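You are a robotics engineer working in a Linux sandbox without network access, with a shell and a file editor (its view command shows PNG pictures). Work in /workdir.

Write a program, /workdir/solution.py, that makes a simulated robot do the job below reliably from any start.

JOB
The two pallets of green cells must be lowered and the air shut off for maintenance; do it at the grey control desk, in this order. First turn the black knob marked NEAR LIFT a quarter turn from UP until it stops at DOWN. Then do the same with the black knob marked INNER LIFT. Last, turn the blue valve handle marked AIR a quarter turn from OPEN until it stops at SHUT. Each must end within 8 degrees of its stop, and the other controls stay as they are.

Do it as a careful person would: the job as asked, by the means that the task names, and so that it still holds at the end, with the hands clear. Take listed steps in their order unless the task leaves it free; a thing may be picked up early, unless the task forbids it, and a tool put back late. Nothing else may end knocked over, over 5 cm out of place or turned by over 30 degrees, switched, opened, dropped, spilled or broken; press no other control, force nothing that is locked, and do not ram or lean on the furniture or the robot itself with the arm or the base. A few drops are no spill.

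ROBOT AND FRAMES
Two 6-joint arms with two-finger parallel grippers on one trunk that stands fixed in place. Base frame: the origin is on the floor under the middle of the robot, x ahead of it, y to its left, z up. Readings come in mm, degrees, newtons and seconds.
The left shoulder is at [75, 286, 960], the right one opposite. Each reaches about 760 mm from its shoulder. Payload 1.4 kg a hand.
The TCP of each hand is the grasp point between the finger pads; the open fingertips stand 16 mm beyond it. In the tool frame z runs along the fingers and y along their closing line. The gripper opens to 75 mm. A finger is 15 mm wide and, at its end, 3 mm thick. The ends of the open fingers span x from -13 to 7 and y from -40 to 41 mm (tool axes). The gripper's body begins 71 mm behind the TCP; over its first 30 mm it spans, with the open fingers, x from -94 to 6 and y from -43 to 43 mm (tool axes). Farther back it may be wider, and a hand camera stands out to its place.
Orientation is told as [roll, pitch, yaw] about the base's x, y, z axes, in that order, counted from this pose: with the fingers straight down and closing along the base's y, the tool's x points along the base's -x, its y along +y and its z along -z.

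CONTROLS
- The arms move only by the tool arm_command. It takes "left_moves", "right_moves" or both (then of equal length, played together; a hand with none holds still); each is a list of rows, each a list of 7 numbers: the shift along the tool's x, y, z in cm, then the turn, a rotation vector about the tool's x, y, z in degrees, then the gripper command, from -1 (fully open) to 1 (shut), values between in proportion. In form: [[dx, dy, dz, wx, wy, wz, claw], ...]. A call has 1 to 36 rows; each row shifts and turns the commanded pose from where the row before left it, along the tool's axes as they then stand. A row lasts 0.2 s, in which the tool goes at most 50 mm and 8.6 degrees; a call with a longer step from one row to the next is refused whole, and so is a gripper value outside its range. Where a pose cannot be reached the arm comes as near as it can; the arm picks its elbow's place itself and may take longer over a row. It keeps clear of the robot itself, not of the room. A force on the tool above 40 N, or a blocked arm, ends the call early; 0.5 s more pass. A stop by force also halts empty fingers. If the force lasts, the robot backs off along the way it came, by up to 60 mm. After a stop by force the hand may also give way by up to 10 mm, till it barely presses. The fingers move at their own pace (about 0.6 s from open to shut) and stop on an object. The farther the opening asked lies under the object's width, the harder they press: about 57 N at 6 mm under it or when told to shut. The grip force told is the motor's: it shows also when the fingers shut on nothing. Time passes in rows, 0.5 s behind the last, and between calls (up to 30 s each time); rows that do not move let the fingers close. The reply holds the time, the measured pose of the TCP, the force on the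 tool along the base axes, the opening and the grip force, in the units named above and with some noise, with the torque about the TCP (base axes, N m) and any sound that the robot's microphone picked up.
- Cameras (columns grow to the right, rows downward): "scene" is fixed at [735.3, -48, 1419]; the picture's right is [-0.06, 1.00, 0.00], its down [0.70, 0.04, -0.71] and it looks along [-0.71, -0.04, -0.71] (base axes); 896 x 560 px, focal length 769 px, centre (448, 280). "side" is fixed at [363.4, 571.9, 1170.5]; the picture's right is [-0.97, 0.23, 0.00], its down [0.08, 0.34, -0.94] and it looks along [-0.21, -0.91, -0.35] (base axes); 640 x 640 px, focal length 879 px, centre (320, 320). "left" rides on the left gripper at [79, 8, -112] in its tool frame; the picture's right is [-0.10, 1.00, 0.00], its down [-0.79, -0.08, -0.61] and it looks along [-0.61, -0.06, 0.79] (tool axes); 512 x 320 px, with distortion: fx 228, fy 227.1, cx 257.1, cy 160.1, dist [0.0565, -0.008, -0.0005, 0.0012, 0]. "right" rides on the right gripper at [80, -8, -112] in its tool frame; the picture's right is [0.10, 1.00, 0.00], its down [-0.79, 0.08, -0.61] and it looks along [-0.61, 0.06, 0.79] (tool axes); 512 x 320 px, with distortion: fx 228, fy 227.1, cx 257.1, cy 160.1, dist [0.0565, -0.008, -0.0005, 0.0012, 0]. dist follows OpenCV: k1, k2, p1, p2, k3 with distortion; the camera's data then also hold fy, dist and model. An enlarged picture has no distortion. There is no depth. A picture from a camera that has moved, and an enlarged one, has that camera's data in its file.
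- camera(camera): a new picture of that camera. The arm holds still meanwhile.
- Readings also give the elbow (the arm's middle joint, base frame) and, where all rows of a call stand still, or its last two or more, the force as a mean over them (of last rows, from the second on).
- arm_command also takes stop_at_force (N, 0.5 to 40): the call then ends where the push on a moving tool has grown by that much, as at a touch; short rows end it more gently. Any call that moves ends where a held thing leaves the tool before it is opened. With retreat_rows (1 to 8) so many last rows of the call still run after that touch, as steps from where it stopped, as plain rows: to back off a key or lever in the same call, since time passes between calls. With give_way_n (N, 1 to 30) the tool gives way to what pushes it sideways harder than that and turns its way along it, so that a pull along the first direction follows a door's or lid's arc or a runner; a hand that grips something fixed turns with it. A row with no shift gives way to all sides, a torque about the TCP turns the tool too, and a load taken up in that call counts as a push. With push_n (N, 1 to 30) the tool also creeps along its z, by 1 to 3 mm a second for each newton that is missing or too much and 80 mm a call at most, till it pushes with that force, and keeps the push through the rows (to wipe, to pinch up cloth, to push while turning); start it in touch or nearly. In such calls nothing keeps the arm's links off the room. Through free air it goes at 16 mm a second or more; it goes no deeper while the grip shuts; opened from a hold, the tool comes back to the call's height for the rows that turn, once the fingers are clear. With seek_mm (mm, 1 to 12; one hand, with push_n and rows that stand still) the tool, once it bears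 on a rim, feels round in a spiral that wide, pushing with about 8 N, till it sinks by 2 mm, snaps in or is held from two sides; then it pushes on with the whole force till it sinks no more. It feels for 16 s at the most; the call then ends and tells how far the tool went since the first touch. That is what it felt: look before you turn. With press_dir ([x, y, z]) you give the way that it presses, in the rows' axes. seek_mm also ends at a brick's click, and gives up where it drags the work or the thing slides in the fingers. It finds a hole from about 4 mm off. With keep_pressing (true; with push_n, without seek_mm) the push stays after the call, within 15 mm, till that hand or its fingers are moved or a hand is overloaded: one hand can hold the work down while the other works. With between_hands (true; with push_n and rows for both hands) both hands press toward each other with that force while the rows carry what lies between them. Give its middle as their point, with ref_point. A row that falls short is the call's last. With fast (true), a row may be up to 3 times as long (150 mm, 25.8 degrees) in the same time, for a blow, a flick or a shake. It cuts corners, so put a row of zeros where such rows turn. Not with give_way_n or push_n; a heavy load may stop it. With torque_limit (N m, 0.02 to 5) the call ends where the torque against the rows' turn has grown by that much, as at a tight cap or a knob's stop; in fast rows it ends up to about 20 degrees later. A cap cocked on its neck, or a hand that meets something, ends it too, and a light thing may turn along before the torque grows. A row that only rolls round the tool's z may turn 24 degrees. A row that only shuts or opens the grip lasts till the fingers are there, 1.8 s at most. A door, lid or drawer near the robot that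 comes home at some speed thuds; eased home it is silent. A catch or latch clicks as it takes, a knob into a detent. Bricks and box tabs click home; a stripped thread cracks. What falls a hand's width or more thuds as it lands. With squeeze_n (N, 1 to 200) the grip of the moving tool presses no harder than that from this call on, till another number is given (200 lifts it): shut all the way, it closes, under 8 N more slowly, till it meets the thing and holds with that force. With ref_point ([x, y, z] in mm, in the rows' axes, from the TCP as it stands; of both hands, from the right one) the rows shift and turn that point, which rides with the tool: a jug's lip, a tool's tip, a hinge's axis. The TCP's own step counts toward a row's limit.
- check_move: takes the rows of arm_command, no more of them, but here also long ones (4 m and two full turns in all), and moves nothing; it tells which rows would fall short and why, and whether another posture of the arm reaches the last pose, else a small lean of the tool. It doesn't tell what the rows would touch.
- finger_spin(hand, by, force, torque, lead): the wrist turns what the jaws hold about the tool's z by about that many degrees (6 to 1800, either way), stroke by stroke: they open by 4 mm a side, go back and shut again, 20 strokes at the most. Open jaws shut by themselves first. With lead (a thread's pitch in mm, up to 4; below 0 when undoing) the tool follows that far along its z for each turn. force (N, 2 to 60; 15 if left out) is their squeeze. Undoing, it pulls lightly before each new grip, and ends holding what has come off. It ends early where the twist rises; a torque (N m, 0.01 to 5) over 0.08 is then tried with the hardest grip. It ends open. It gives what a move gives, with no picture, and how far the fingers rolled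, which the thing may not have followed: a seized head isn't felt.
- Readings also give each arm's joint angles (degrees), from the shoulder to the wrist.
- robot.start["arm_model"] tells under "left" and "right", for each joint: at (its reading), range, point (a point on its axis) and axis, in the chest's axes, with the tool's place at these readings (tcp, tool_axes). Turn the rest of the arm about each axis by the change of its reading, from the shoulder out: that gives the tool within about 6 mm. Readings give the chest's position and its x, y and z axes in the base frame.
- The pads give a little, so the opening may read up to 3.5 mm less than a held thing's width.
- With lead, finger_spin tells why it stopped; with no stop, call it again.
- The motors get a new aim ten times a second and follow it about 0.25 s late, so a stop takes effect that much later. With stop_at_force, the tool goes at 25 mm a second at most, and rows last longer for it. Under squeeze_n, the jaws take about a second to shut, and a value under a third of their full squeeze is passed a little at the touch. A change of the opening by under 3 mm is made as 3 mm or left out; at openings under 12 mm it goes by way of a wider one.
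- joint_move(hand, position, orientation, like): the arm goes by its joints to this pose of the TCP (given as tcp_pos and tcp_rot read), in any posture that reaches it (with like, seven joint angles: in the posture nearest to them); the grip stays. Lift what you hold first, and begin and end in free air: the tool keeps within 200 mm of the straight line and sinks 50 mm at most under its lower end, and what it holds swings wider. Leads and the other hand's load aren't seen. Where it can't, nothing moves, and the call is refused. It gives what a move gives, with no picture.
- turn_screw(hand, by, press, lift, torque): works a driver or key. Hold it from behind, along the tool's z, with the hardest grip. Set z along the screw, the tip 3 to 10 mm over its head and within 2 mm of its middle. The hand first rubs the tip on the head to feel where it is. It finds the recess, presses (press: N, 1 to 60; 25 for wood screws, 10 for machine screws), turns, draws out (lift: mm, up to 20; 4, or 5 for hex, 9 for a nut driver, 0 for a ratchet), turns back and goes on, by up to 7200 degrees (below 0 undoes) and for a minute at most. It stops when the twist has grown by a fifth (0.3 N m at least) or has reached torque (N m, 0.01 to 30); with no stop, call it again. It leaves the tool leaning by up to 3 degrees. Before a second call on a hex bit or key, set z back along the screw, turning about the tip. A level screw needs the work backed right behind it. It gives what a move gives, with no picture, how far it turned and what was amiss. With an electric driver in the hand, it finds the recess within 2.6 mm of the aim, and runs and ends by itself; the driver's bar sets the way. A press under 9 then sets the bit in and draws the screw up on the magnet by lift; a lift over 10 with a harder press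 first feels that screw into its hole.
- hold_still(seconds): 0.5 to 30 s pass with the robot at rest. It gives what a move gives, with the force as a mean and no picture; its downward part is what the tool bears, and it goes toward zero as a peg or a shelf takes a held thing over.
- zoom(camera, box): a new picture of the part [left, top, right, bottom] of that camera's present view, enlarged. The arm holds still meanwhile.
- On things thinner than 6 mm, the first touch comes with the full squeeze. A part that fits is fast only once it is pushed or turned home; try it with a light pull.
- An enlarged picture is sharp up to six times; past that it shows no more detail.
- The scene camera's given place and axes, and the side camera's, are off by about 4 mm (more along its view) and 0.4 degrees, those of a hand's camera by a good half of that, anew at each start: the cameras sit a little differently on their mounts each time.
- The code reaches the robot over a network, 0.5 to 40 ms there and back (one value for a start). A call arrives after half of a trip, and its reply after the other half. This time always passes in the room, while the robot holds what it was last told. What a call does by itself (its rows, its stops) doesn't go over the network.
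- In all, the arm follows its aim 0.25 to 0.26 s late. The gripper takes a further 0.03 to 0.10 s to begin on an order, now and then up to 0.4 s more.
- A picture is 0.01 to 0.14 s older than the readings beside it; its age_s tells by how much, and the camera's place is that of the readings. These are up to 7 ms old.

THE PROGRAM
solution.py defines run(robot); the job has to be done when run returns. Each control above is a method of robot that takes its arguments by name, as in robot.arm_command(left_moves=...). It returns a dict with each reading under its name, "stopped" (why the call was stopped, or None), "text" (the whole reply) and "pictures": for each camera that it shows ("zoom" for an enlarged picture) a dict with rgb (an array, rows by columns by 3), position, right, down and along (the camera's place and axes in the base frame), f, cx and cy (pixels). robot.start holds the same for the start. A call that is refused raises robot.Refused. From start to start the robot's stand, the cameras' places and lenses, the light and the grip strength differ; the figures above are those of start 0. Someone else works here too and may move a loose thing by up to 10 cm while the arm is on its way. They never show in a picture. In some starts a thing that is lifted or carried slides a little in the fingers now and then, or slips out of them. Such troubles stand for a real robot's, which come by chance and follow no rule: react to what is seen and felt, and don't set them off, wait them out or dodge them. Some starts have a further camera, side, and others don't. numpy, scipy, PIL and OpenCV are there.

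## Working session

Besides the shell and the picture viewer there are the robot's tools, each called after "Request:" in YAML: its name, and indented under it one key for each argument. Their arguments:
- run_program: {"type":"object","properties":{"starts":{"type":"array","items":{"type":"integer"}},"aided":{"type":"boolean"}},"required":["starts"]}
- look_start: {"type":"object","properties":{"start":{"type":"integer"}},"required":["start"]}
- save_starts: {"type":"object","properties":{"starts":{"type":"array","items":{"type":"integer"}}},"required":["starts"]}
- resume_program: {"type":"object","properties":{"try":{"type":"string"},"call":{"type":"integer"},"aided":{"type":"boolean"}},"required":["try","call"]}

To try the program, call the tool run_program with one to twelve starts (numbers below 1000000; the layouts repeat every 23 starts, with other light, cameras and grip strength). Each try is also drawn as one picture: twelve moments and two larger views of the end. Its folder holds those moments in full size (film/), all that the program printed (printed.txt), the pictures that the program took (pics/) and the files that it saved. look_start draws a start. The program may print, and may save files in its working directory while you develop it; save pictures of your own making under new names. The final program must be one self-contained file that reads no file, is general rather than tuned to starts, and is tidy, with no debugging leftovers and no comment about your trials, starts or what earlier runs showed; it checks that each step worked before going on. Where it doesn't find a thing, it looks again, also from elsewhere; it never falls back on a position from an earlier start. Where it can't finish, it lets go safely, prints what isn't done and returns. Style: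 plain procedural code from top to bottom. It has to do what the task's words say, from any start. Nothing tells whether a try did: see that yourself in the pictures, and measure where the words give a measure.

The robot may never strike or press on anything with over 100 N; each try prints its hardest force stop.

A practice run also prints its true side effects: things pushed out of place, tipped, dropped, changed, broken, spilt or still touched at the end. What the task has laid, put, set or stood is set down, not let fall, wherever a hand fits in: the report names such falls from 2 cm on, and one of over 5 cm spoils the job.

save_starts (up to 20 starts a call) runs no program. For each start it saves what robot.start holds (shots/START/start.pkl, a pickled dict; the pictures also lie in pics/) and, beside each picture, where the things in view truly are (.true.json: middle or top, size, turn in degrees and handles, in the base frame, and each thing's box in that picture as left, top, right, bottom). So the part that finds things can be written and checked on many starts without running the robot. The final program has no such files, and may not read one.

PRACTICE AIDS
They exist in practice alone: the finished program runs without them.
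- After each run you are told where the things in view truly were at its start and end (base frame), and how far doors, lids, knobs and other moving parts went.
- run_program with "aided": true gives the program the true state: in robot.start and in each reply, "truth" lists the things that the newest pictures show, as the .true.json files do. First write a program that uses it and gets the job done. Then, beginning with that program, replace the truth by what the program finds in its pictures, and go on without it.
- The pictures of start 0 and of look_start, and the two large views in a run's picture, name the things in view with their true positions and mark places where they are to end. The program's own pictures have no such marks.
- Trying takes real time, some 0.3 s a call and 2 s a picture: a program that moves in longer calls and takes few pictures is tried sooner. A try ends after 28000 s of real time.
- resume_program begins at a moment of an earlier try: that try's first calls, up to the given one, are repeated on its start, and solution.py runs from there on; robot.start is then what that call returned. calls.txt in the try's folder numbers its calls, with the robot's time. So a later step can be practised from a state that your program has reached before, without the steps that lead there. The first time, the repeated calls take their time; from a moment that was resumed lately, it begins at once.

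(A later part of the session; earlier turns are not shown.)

View /workdir/pics/scenes0.png

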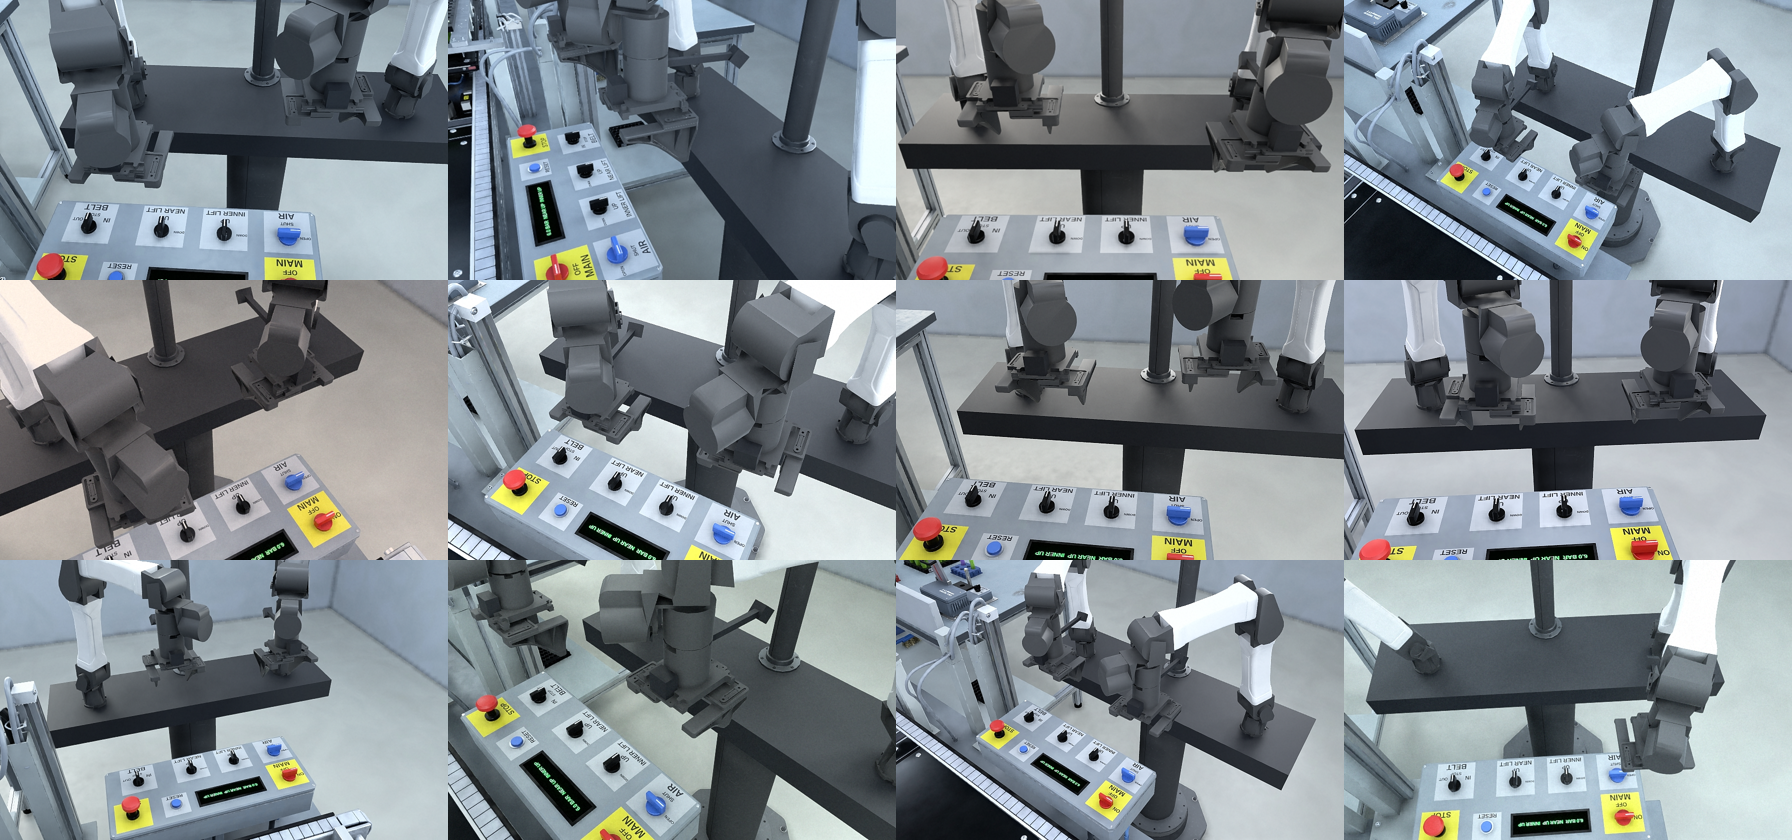

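View /workdir/pics/rights0.png

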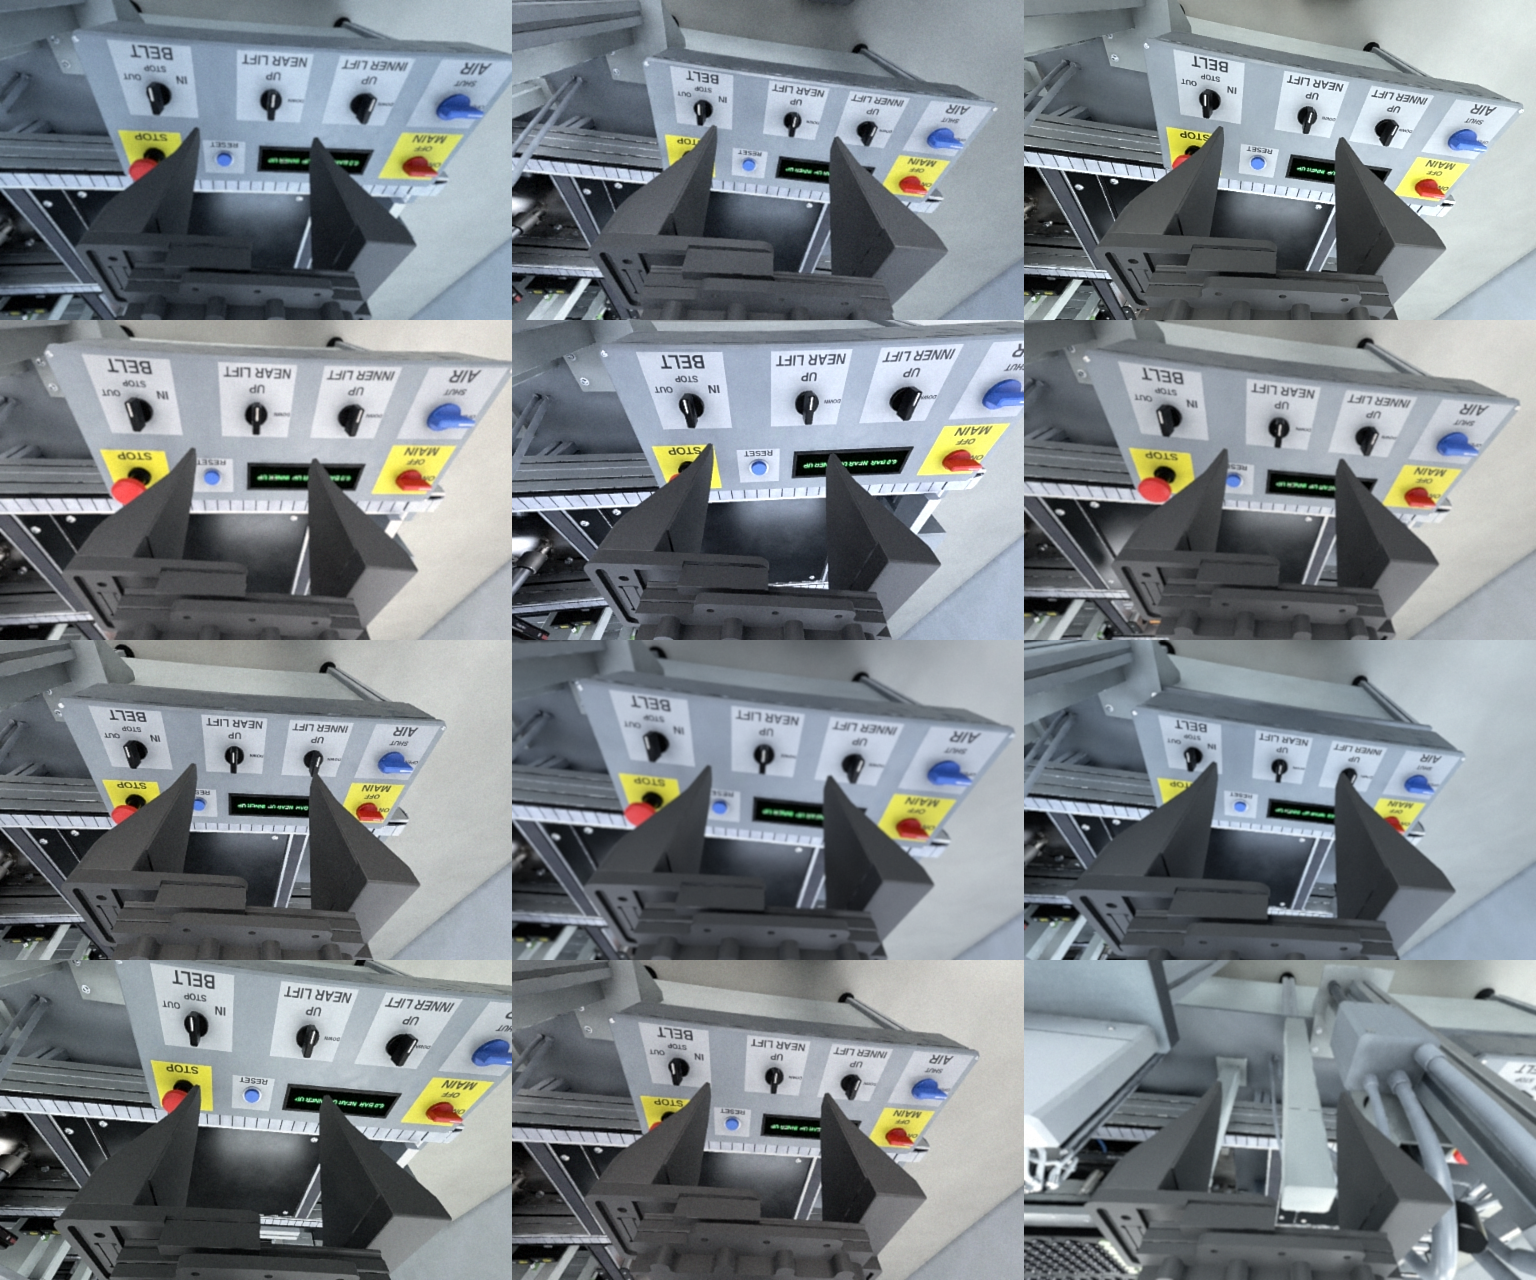

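```bash
cd /workdir; python3 -c "
from PIL import Image
M=Image.new('RGB',(640+512+560,3*400))
for j,i in enumerate([11,16,19]):
    M.paste(Image.open(f'shots/{i}/pics/000_scene.png').resize((640,400)),(0,j*400))
    M.paste(Image.open(f'shots/{i}/pics/000_right.png'),(640,j*400))
    M.paste(Image.open(f'shots/{i}/pics/000_side.png').resize((400,400)),(640+512,j*400))
M.save('pics/far.png')
"
```

```text
(no output)
```

View /workdir/pics/far.png

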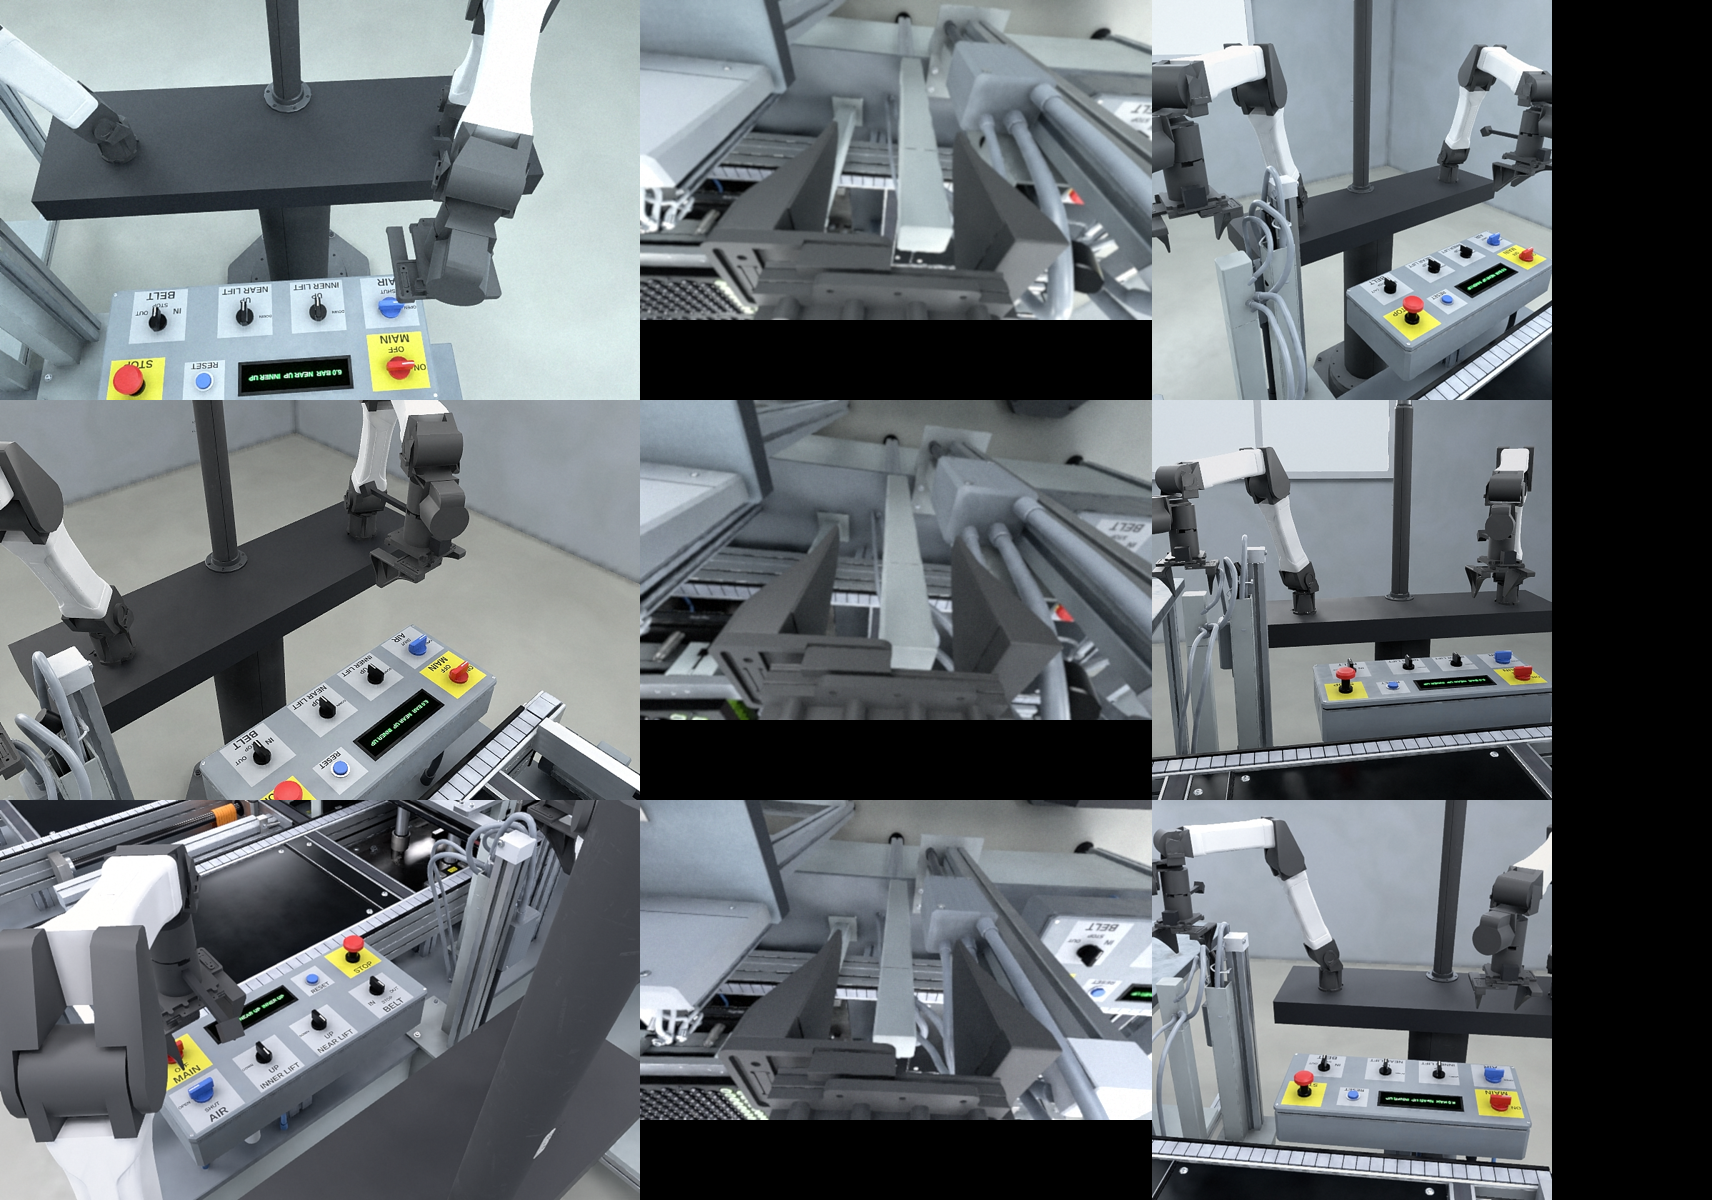

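View /workdir/pics/scenes1.png

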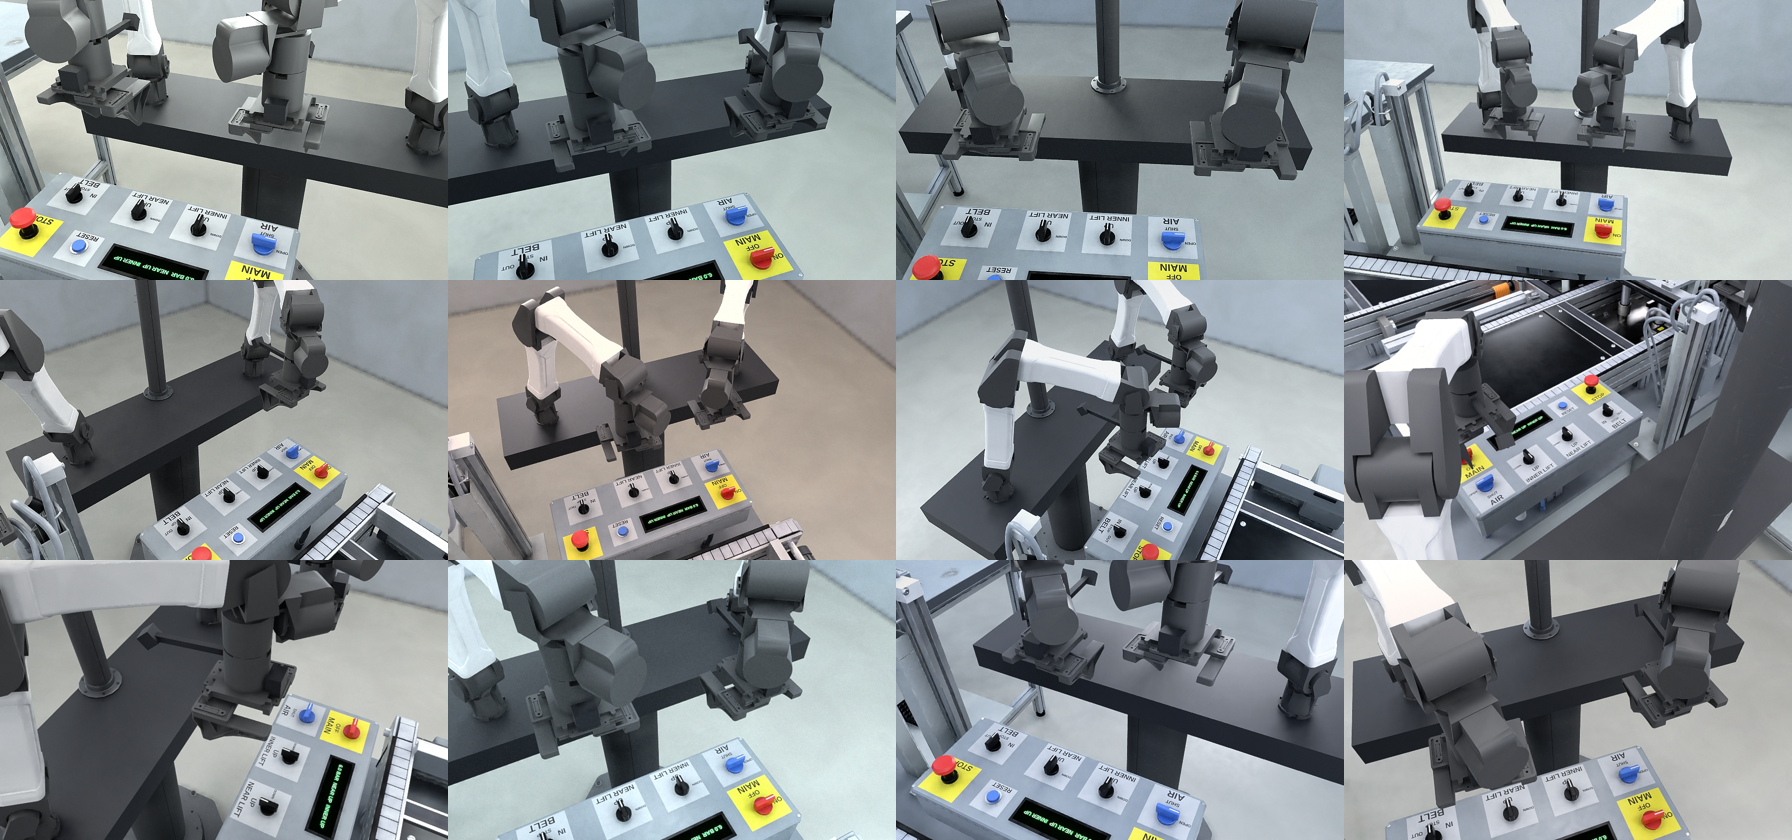

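```bash
cd /workdir; cat > solution.py <<'E'
import numpy as np
def run(robot):
    s=robot.start
    print([k for k in s])
    print([m for m in dir(robot) if not m.startswith('_')])
    for cam,box in (('scene',[290,400,500,510]),('scene',[500,400,660,510]),('side',[80,380,240,600]),('right',[220,40,410,140]),('right',[0,0,512,320]),('right',[160,110,350,230])):
        r=robot.zoom(camera=cam,box=box)
        print(r['text'])
        for c,p in r['pictures'].items(): print(c,{a:(b.shape if a=='rgb' else b) for a,b in p.items()})
    r=robot.check_move(right_moves=[[-3,2,14,0,0,0,0],[0,0,0,0,0,100,0],[0,0,0,0,0,30,0]])
    print(r)
    r=robot.arm_command(right_moves=[[0,0,0,0,0,0,0]]*3)
    print({k:v for k,v in r.items() if k!='pictures'}, list(r['pictures']))
E
cat > kin.py <<'E'
import numpy as np, pickle
from scipy.spatial.transform import Rotation as Rot
from scipy.optimize import least_squares
R0=np.diag([-1.,1,-1])
def fk(m,q):
    R=np.eye(3);t=np.zeros(3)
    for a,p,q0,qi in zip(m['axis'],m['point'],m['at'],q):
        a=np.array(a);p=np.array(p)
        if not a.any(): continue
        r=Rot.from_rotvec(a/np.linalg.norm(a)*np.radians(qi-q0)).as_matrix()
        t=t+R@(p-r@p);R=R@r
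    return R@np.array(m['tcp'])+t+[0,0,960],R@np.array(m['tool_axes']).T
def ik(m,p,R,q0=None):
    idx=[0,1,3,4,5,6]
    q=np.array(m['at'] if q0 is None else q0,float)
    def f(x):
        q[idx]=x
        pp,RR=fk(m,q)
        return np.r_[pp-p,200*Rot.from_matrix(RR@R.T).as_rotvec()]
    s=least_squares(f,q[idx].copy())
    q[idx]=s.x
    return q.copy(),np.linalg.norm(s.fun)
def rpy(r,p,y): return Rot.from_euler('xyz',[r,p,y],degrees=True).as_matrix()@R0
if __name__=='__main__':
    s=pickle.load(open('shots/0/start.pkl','rb'))
    np.set_printoptions(precision=0,suppress=True)
    for h in('left','right'):
        m=s['arm_model'][h]
        for y in(-185,-135,-85,-70,-20,30,45,95,145):
            o=[]
            for z,yaw in ((900,0),(820,0),(820,-45),(820,-90),(900,-90)):
                q,e=ik(m,np.array([365,y,z]),rpy(0,0,yaw))
                o.append(f'{q[[0,1,3,4,6]]} {e:.0f}')
            print(h,y,' | '.join(o))
E
python3 kin.py
```

```text
left -185 [54. 71. 14. 83. 56.] 58 | [54. 79. 14. 77. 56.] 45 | [57. 79. 14. 75. 12.] 57 | [ 60.  79.  14.  75. -31.] 53 | [ 60.  71.  14.  81. -31.] 67
left -135 [51. 70. 14. 89. 52.] 34 | [51. 79. 14. 83. 52.] 20 | [54. 79. 14. 81.  9.] 31 | [ 58.  79.  14.  82. -33.] 26 | [ 58.  70.  14.  87. -33.] 40
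left -85 [48. 70. 14. 94. 48.] 10 | [48. 70. 32. 78. 48.] 0 | [51. 79. 14. 86.  6.] 6 | [ 55.  79.  14.  87. -35.] 0 | [ 55.  70.  14.  93. -36.] 14
left -70 [47. 70. 14. 96. 47.] 3 | [47. 64. 44. 73. 47.] 0 | [50. 73. 26. 81.  5.] 0 | [ 54.  66.  38.  75. -36.] 0 | [ 54.  70.  14.  95. -37.] 7
left -20 [43. 50. 52. 78. 43.] 0 | [43. 52. 66. 62. 43.] 0 | [46. 56. 59. 65.  1.] 0 | [ 50.  53.  65.  63. -40.] 0 | [ 50.  50.  51.  79. -40.] 0
left 30 [38. 40. 69. 71. 38.] 0 | [38. 44. 80. 56. 38.] 0 | [42. 47. 76. 58. -3.] 0 | [ 46.  44.  81.  55. -44.] 0 | [ 46.  39.  70.  71. -44.] 0
left 45 [36. 38. 72. 70. 36.] 0 | [36. 42. 83. 54. 36.] 0 | [40. 44. 80. 56. -5.] 0 | [ 44.  41.  85.  53. -46.] 0 | [ 44.  36.  75.  69. -46.] 0
left 95 [30. 31. 83. 66. 30.] 0 | [30. 37. 93. 50. 30.] 0 | [ 35.  38.  91.  51. -10.] 0 | [ 39.  35.  97.  49. -51.] 0 | [ 39.  29.  87.  65. -51.] 0
left 145 [24. 26. 91. 63. 24.] 0 | [ 24.  32. 100.  47.  24.] 0 | [ 29.  33. 100.  47. -16.] 0 | [ 33.  29. 106.  45. -57.] 0 | [ 33.  22.  96.  62. -57.] 0
right -185 [18. 23. 95. 62. 18.] 0 | [ 18.  30. 105.  45.  18.] 0 | [ 14.  26. 111.  43.  59.] 0 | [ 13.  20. 120.  40. 103.] 0 | [ 13.  12. 110.  58. 103.] 0
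right -135 [25. 27. 89. 64. 25.] 0 | [25. 33. 99. 48. 25.] 0 | [ 22.  29. 107.  45.  67.] 0 | [ 22.  22. 116.  42. 112.] 0 | [ 22.  15. 106.  59. 112.] 0
right -85 [32. 32. 81. 67. 32.] 0 | [32. 38. 91. 51. 32.] 0 | [ 29.  33. 100.  47.  74.] 0 | [ 29.  26. 110.  44. 119.] 0 | [ 29.  19. 100.  60. 119.] 0
right -70 [33. 34. 78. 68. 33.] 0 | [33. 39. 88. 52. 33.] 0 | [31. 34. 98. 48. 76.] 0 | [ 31.  28. 108.  44. 121.] 0 | [ 31.  21.  98.  61. 121.] 0
right -20 [39. 42. 66. 72. 39.] 0 | [39. 46. 77. 57. 39.] 0 | [37. 40. 88. 52. 82.] 0 | [ 38.  33.  99.  48. 128.] 0 | [ 38.  27.  89.  64. 128.] 0
right 30 [43. 52. 47. 81. 43.] 0 | [43. 54. 62. 64. 43.] 0 | [42. 46. 76. 57. 87.] 0 | [ 43.  40.  88.  52. 133.] 0 | [ 43.  34.  78.  68. 133.] 0
right 45 [45. 57. 39. 84. 45.] 0 | [45. 57. 56. 67. 45.] 0 | [43. 49. 72. 59. 88.] 0 | [ 45.  42.  85.  54. 135.] 0 | [ 45.  37.  74.  69. 135.] 0
right 95 [48. 70. 14. 93. 49.] 15 | [49. 79. 14. 87. 49.] 0 | [47. 59. 53. 68. 92.] 0 | [ 49.  50.  70.  60. 139.] 0 | [ 49.  47.  57.  76. 139.] 0
right 145 [52. 70. 14. 88. 53.] 38 | [52. 79. 14. 82. 53.] 25 | [51. 79. 14. 86. 96.] 4 | [ 53.  62.  47.  71. 143.] 0 | [ 53.  70.  14.  97. 143.] 0
```

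Request:
run_program:
  starts: [0]

```text
start 0: the program ran to its end; ended at 2 s after 8 calls; force stops 0; side effects: none; picture: runs/003_start0/film.png
truly, at the start (base frame, mm): near lift switch middle [365.0, -185.0, 812.0], turned to 0.0 degrees (shut 0.0, open 90.0); inner lift switch middle [365.0, -70.0, 812.0], turned to 0.0 degrees (shut 0.0, open 90.0); air valve middle [365.0, 45.0, 811.0], turned to 90.0 degrees (shut 0.0, open 90.0); belt switch middle [365.0, -320.0, 812.0], turned to 0.0 degrees (shut -60.0, open 60.0); reset button middle [460.0, -245.0, 805.0], slid to -0.0 (shut 0.0, open 4.0); emergency stop button middle [460.0, -345.0, 835.0], slid to 0.0 (shut 0.0, open 8.0); main switch middle [460.0, 45.0, 811.0], turned to 90.0 degrees (shut 0.0, open 90.0)
truly, at the end (base frame, mm): near lift switch middle [365.0, -185.0, 812.0], turned to 0.0 degrees (shut 0.0, open 90.0); inner lift switch middle [365.0, -70.0, 812.0], turned to 0.0 degrees (shut 0.0, open 90.0); air valve middle [365.0, 45.0, 811.0], turned to 90.0 degrees (shut 0.0, open 90.0); belt switch middle [365.0, -320.0, 812.0], turned to 0.0 degrees (shut -60.0, open 60.0); reset button middle [460.0, -245.0, 805.0], slid to -0.0 (shut 0.0, open 4.0); emergency stop button middle [460.0, -345.0, 835.0], slid to 0.0 (shut 0.0, open 8.0); main switch middle [460.0, 45.0, 811.0], turned to 90.0 degrees (shut 0.0, open 90.0)
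truly, parts that move: near lift switch turns from 0 (shut) to 90 (open) degrees: 0 at the start, 0 to 0 on the way, 0 at the end; inner lift switch turns from 0 (shut) to 90 (open) degrees: 0 at the start, 0 to 0 on the way, 0 at the end; air valve turns from 0 (shut) to 90 (open) degrees: 90 at the start, 90 to 90 on the way, 90 at the end; belt switch turns from -60 (shut) to 60 (open) degrees: 0 at the start, 0 to 0 on the way, 0 at the end; reset button slides from 0 (shut) to 4 (open) mm: -0 at the start, -0 to -0 on the way, -0 at the end; emergency stop button slides from 0 (shut) to 8 (open) mm: 0 at the start, 0 to 0 on the way, 0 at the end; main switch turns from 0 (shut) to 90 (open) degrees: 90 at the start, 90 to 90 on the way, 90 at the end
rgb': (320, 512, 3)}
2.67 times; it has an f, cx and cy of its own
zoom {'position': array([ 254.1, -217.1, 1072.4]), 'right': array([-0.0969,  0.9952,  0.0094]), 'down': array([0.7876, 0.0709, 0.6121]), 'along': array([ 0.6085,  0.0667, -0.7907]), 'f': 608.3, 'cx': 261.7, 'cy': 133.7, 'age_s': 0.099, 'rgb': (320, 512, 3)}
{'stopped': None, 'text': 'right hand would fall short: row 3 (row 3: joint 6 at its end (1 is at the shoulder); short by 2.0 mm and 25.0 degrees; no clear posture reaches the last pose from here)', 'right hand would fall short': 'row 3 (row 3: joint 6 at its end (1 is at the shoulder); short by 2.0 mm and 25.0 degrees; no clear posture reaches the last pose from here)', 'pictures': {}}
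{'stopped': None, 'text': "clock: 1.5\nleft_tcp_pos: [263.9, 75.3, 1014.9]\nleft_tcp_rot: [0.2, -0.4, -0.1]\nleft_contact_force: [-0.2, 0.2, -0.4]\nleft_mean force: [-0.16, 0.49, -0.42]\nleft_wrist_torque: [0.02, 0.01, 0.02]\nleft_gripper_width: 75.1\nleft_grasp_force: 0.1\nleft_joint angles: [42.4, 14.2, 0.0, 80.5, 85.1, 90.4, 42.3]\nleft_elbow: [123.0, 242.9, 1216.1]\nright_tcp_pos: [334.4, -208.6, 960.4]\nright_tcp_rot: [0.5, 0.0, 0.0]\nright_contact_force: [0.2, -0.7, 0.8]\nright_mean force: [-0.11, -0.07, 0.19]\nright_wrist_torque: [0.02, 0.03, 0.04]\nright_gripper_width: 38.1\nright_grasp_force: 0.0\nright_joint angles: [15.8, 12.9, 0.0, 94.6, 72.3, 89.5, 15.8]\nright_elbow: [136.0, -279.2, 1216.8]\nright joints allow a turn about the tool's z of: [100.0, -140.0]\nchest position: [-0.1, 0.1, 960.1]\nchest axes: [[1.0, 0.0, 0.0], [0.0, 1.0, 0.0], [0.0, 0.0, 1.0]]", 'clock': 1.5, 'left_tcp_pos': [263.9, 75.3, 1014.9], 'left_tcp_rot': [0.2, -0.4, -0.1], 'left_contact_force': [-0.2, 0.2, -0.4], 'left_mean force': [-0.16, 0.49, -0.42], 'left_wrist_torque': [0.02, 0.01, 0.02], 'left_gripper_width': 75.1, 'left_grasp_force': 0.1, 'left_joint angles': [42.4, 14.2, 0.0, 80.5, 85.1, 90.4, 42.3], 'left_elbow': [123.0, 242.9, 1216.1], 'right_tcp_pos': [334.4, -208.6, 960.4], 'right_tcp_rot': [0.5, 0.0, 0.0], 'right_contact_force': [0.2, -0.7, 0.8], 'right_mean force': [-0.11, -0.07, 0.19], 'right_wrist_torque': [0.02, 0.03, 0.04], 'right_gripper_width': 38.1, 'right_grasp_force': 0.0, 'right_joint angles': [15.8, 12.9, 0.0, 94.6, 72.3, 89.5, 15.8], 'right_elbow': [136.0, -279.2, 1216.8], "right joints allow a turn about the tool's z of": [100.0, -140.0], 'chest position': [-0.1, 0.1, 960.1], 'chest axes': [[1.0, 0.0, 0.0], [0.0, 1.0, 0.0], [0.0, 0.0, 1.0]]} []
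```

```bash
cd /workdir; ls -R runs/003_start0 | head -50; cat runs/003_start0/calls.txt; cut -c1-400 runs/003_start0/printed.txt | head -20; python3 -c "
from PIL import Image
import glob
fs=sorted(glob.glob('runs/003_start0/pics/*zoom*.png'))
M=Image.new('RGB',(1800,1250))
pos=[(0,0),(900,0),(0,570),(660,570),(1180,570),(660,900)]
for f,p in zip(fs,pos):
    im=Image.open(f);print(f,im.size);M.paste(im,p)
M.save('pics/z.png')
"
```

```text
runs/003_start0:
calls.txt
film
film.png
pics
printed.txt
solution.py

runs/003_start0/film:
00_0s.png
01_0s.png
02_0s.png
03_0s.png
04_0s.png
05_0s.png
06_2s.png
07_2s.png
08_2s.png
09_2s.png
10_2s.png
11_2s.png

runs/003_start0/pics:
000_left.json
000_left.png
000_right.json
000_right.png
000_scene.json
000_scene.png
000_side.json
000_side.png
001_zoom.json
001_zoom.png
002_zoom.json
002_zoom.png
003_zoom.json
003_zoom.png
004_zoom.json
004_zoom.png
005_zoom.json
005_zoom.png
006_zoom.json
006_zoom.png
1 0.1 s zoom
2 0.1 s zoom
3 0.1 s zoom
4 0.2 s zoom
5 0.2 s zoom
6 0.2 s zoom
7 0.2 s check_move
8 1.5 s arm_command
['stopped', 'text', 'clock', 'left_tcp_pos', 'left_tcp_rot', 'left_contact_force', 'left_wrist_torque', 'left_gripper_width', 'left_grasp_force', 'left_joint angles', 'left_elbow', 'right_tcp_pos', 'right_tcp_rot', 'right_contact_force', 'right_wrist_torque', 'right_gripper_width', 'right_grasp_force', 'right_joint angles', 'right_elbow', 'chest position', 'chest axes', 'pictures', 'arm_model']
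['Refused', 'start']
4.27 times; it has an f, cx and cy of its own
zoom {'position': array([ 735.3,  -48. , 1419. ]), 'right': array([-0.0567,  0.9984,  0.    ]), 'down': array([ 0.7049,  0.04  , -0.7082]), 'along': array([-0.7071, -0.0401, -0.706 ]), 'f': 3282.3, 'cx': 674.1, 'cy': -466.7, 'age_s': 0.121, 'rgb': (560, 896, 3)}
5.09 times; it has an f, cx and cy of its own
zoom {'position': array([ 735.3,  -48. , 1419. ]), 'right': array([-0.0567,  0.9984,  0.    ]), 'down': array([ 0.7049,  0.04  , -0.7082]), 'along': array([-0.7071, -0.0401, -0.706 ]), 'f': 3916.4, 'cx': -224.0, 'cy': -610.9, 'age_s': 0.095, 'rgb': (560, 896, 3)}
2.91 times; it has an f, cx and cy of its own
zoom {'position': array([ 363.4,  571.9, 1170.5]), 'right': array([-0.9739,  0.2269,  0.    ]), 'down': array([ 0.0785,  0.337 , -0.9382]), 'along': array([-0.2129, -0.9137, -0.346 ]), 'f': 2557.7, 'cx': 785.5, 'cy': -174.5, 'age_s': 0.117, 'rgb': (640, 640, 3)}
2.75 times; it has an f, cx and cy of its own
zoom {'position': array([ 254.1, -217.1, 1072.4]), 'right': array([-0.0969,  0.9952,  0.0094]), 'down': array([0.7876, 0.0709, 0.6121]), 'along': array([ 0.6085,  0.0667, -0.7907]), 'f': 627.3, 'cx': 101.8, 'cy': 350.1, 'age_s': 0.103, 'rgb': (320, 512, 3)}
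1.02 times; it has an f, cx and cy of its own
zoom {'position': array([ 254.1, -217.1, 1072.4]), 'right': array([-0.0969,  0.9952,  0.0094]), 'down': array([0.7876, 0.0709, 0.6121]), 'along': array([ 0.6085,  0.0667, -0.7907]), 'f': 232.8, 'cx': 257.7, 'cy': 159.8, 'age_s': 0.123, 'rgb': (320, 512, 3)}
2.67 times; it has an f, cx and cy of its own
zoom {'position': array([ 254.1, -217.1, 1072.4]), 'right': array([-0.0969,  0.9952,  0.0094]), 'down': array([0.7876, 0.0709, 0.6121]), 'along': array([ 0.6085,  0.0667, -0.7907]), 'f': 608.3, 'cx': 261.7, 'cy': 133.7, 'age_s': 0.099, 'rgb': (320, 512, 3)}
{'stopped': None, 'text': 'right hand would fall short: row 3 (row 3: joint 6 at its end (1 is at the shoulder); short by 2.0 mm and 25.0 degrees; no clear posture reaches the last pose from here)', 'right hand would fall short': 'row 3 (row 3: joint 6 at its end (1 is at the shoulder); short by 2.0 mm and 25.0 degrees; no clear posture reaches the last pose from here)', 'pictures': {}}
{'stopped': None, 'text': "clock: 1.5\nleft_tcp_pos: [263.9, 75.3, 1014.9]\nleft_tcp_rot: [0.2, -0.4, -0.1]\nleft_contact_force: [-0.2, 0.2, -0.4]\nleft_mean force: [-0.16, 0.49, -0.42]\nleft_wrist_torque: [0.02, 0.01, 0.02]\nleft_gripper_width: 75.1\nleft_grasp_force: 0.1\nleft_joint angles: [42.4, 14.2, 0.0, 80.5, 85.1, 90.4, 42.3]\nleft_elbow: [123.0, 242.9, 1216.1]\nright_tcp_pos: [334.4, -208
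runs/003_start0/pics/001_zoom.png (896, 560)
runs/003_start0/pics/002_zoom.png (896, 560)
runs/003_start0/pics/003_zoom.png (640, 640)
runs/003_start0/pics/004_zoom.png (512, 320)
runs/003_start0/pics/005_zoom.png (512, 320)
runs/003_start0/pics/006_zoom.png (512, 320)
```

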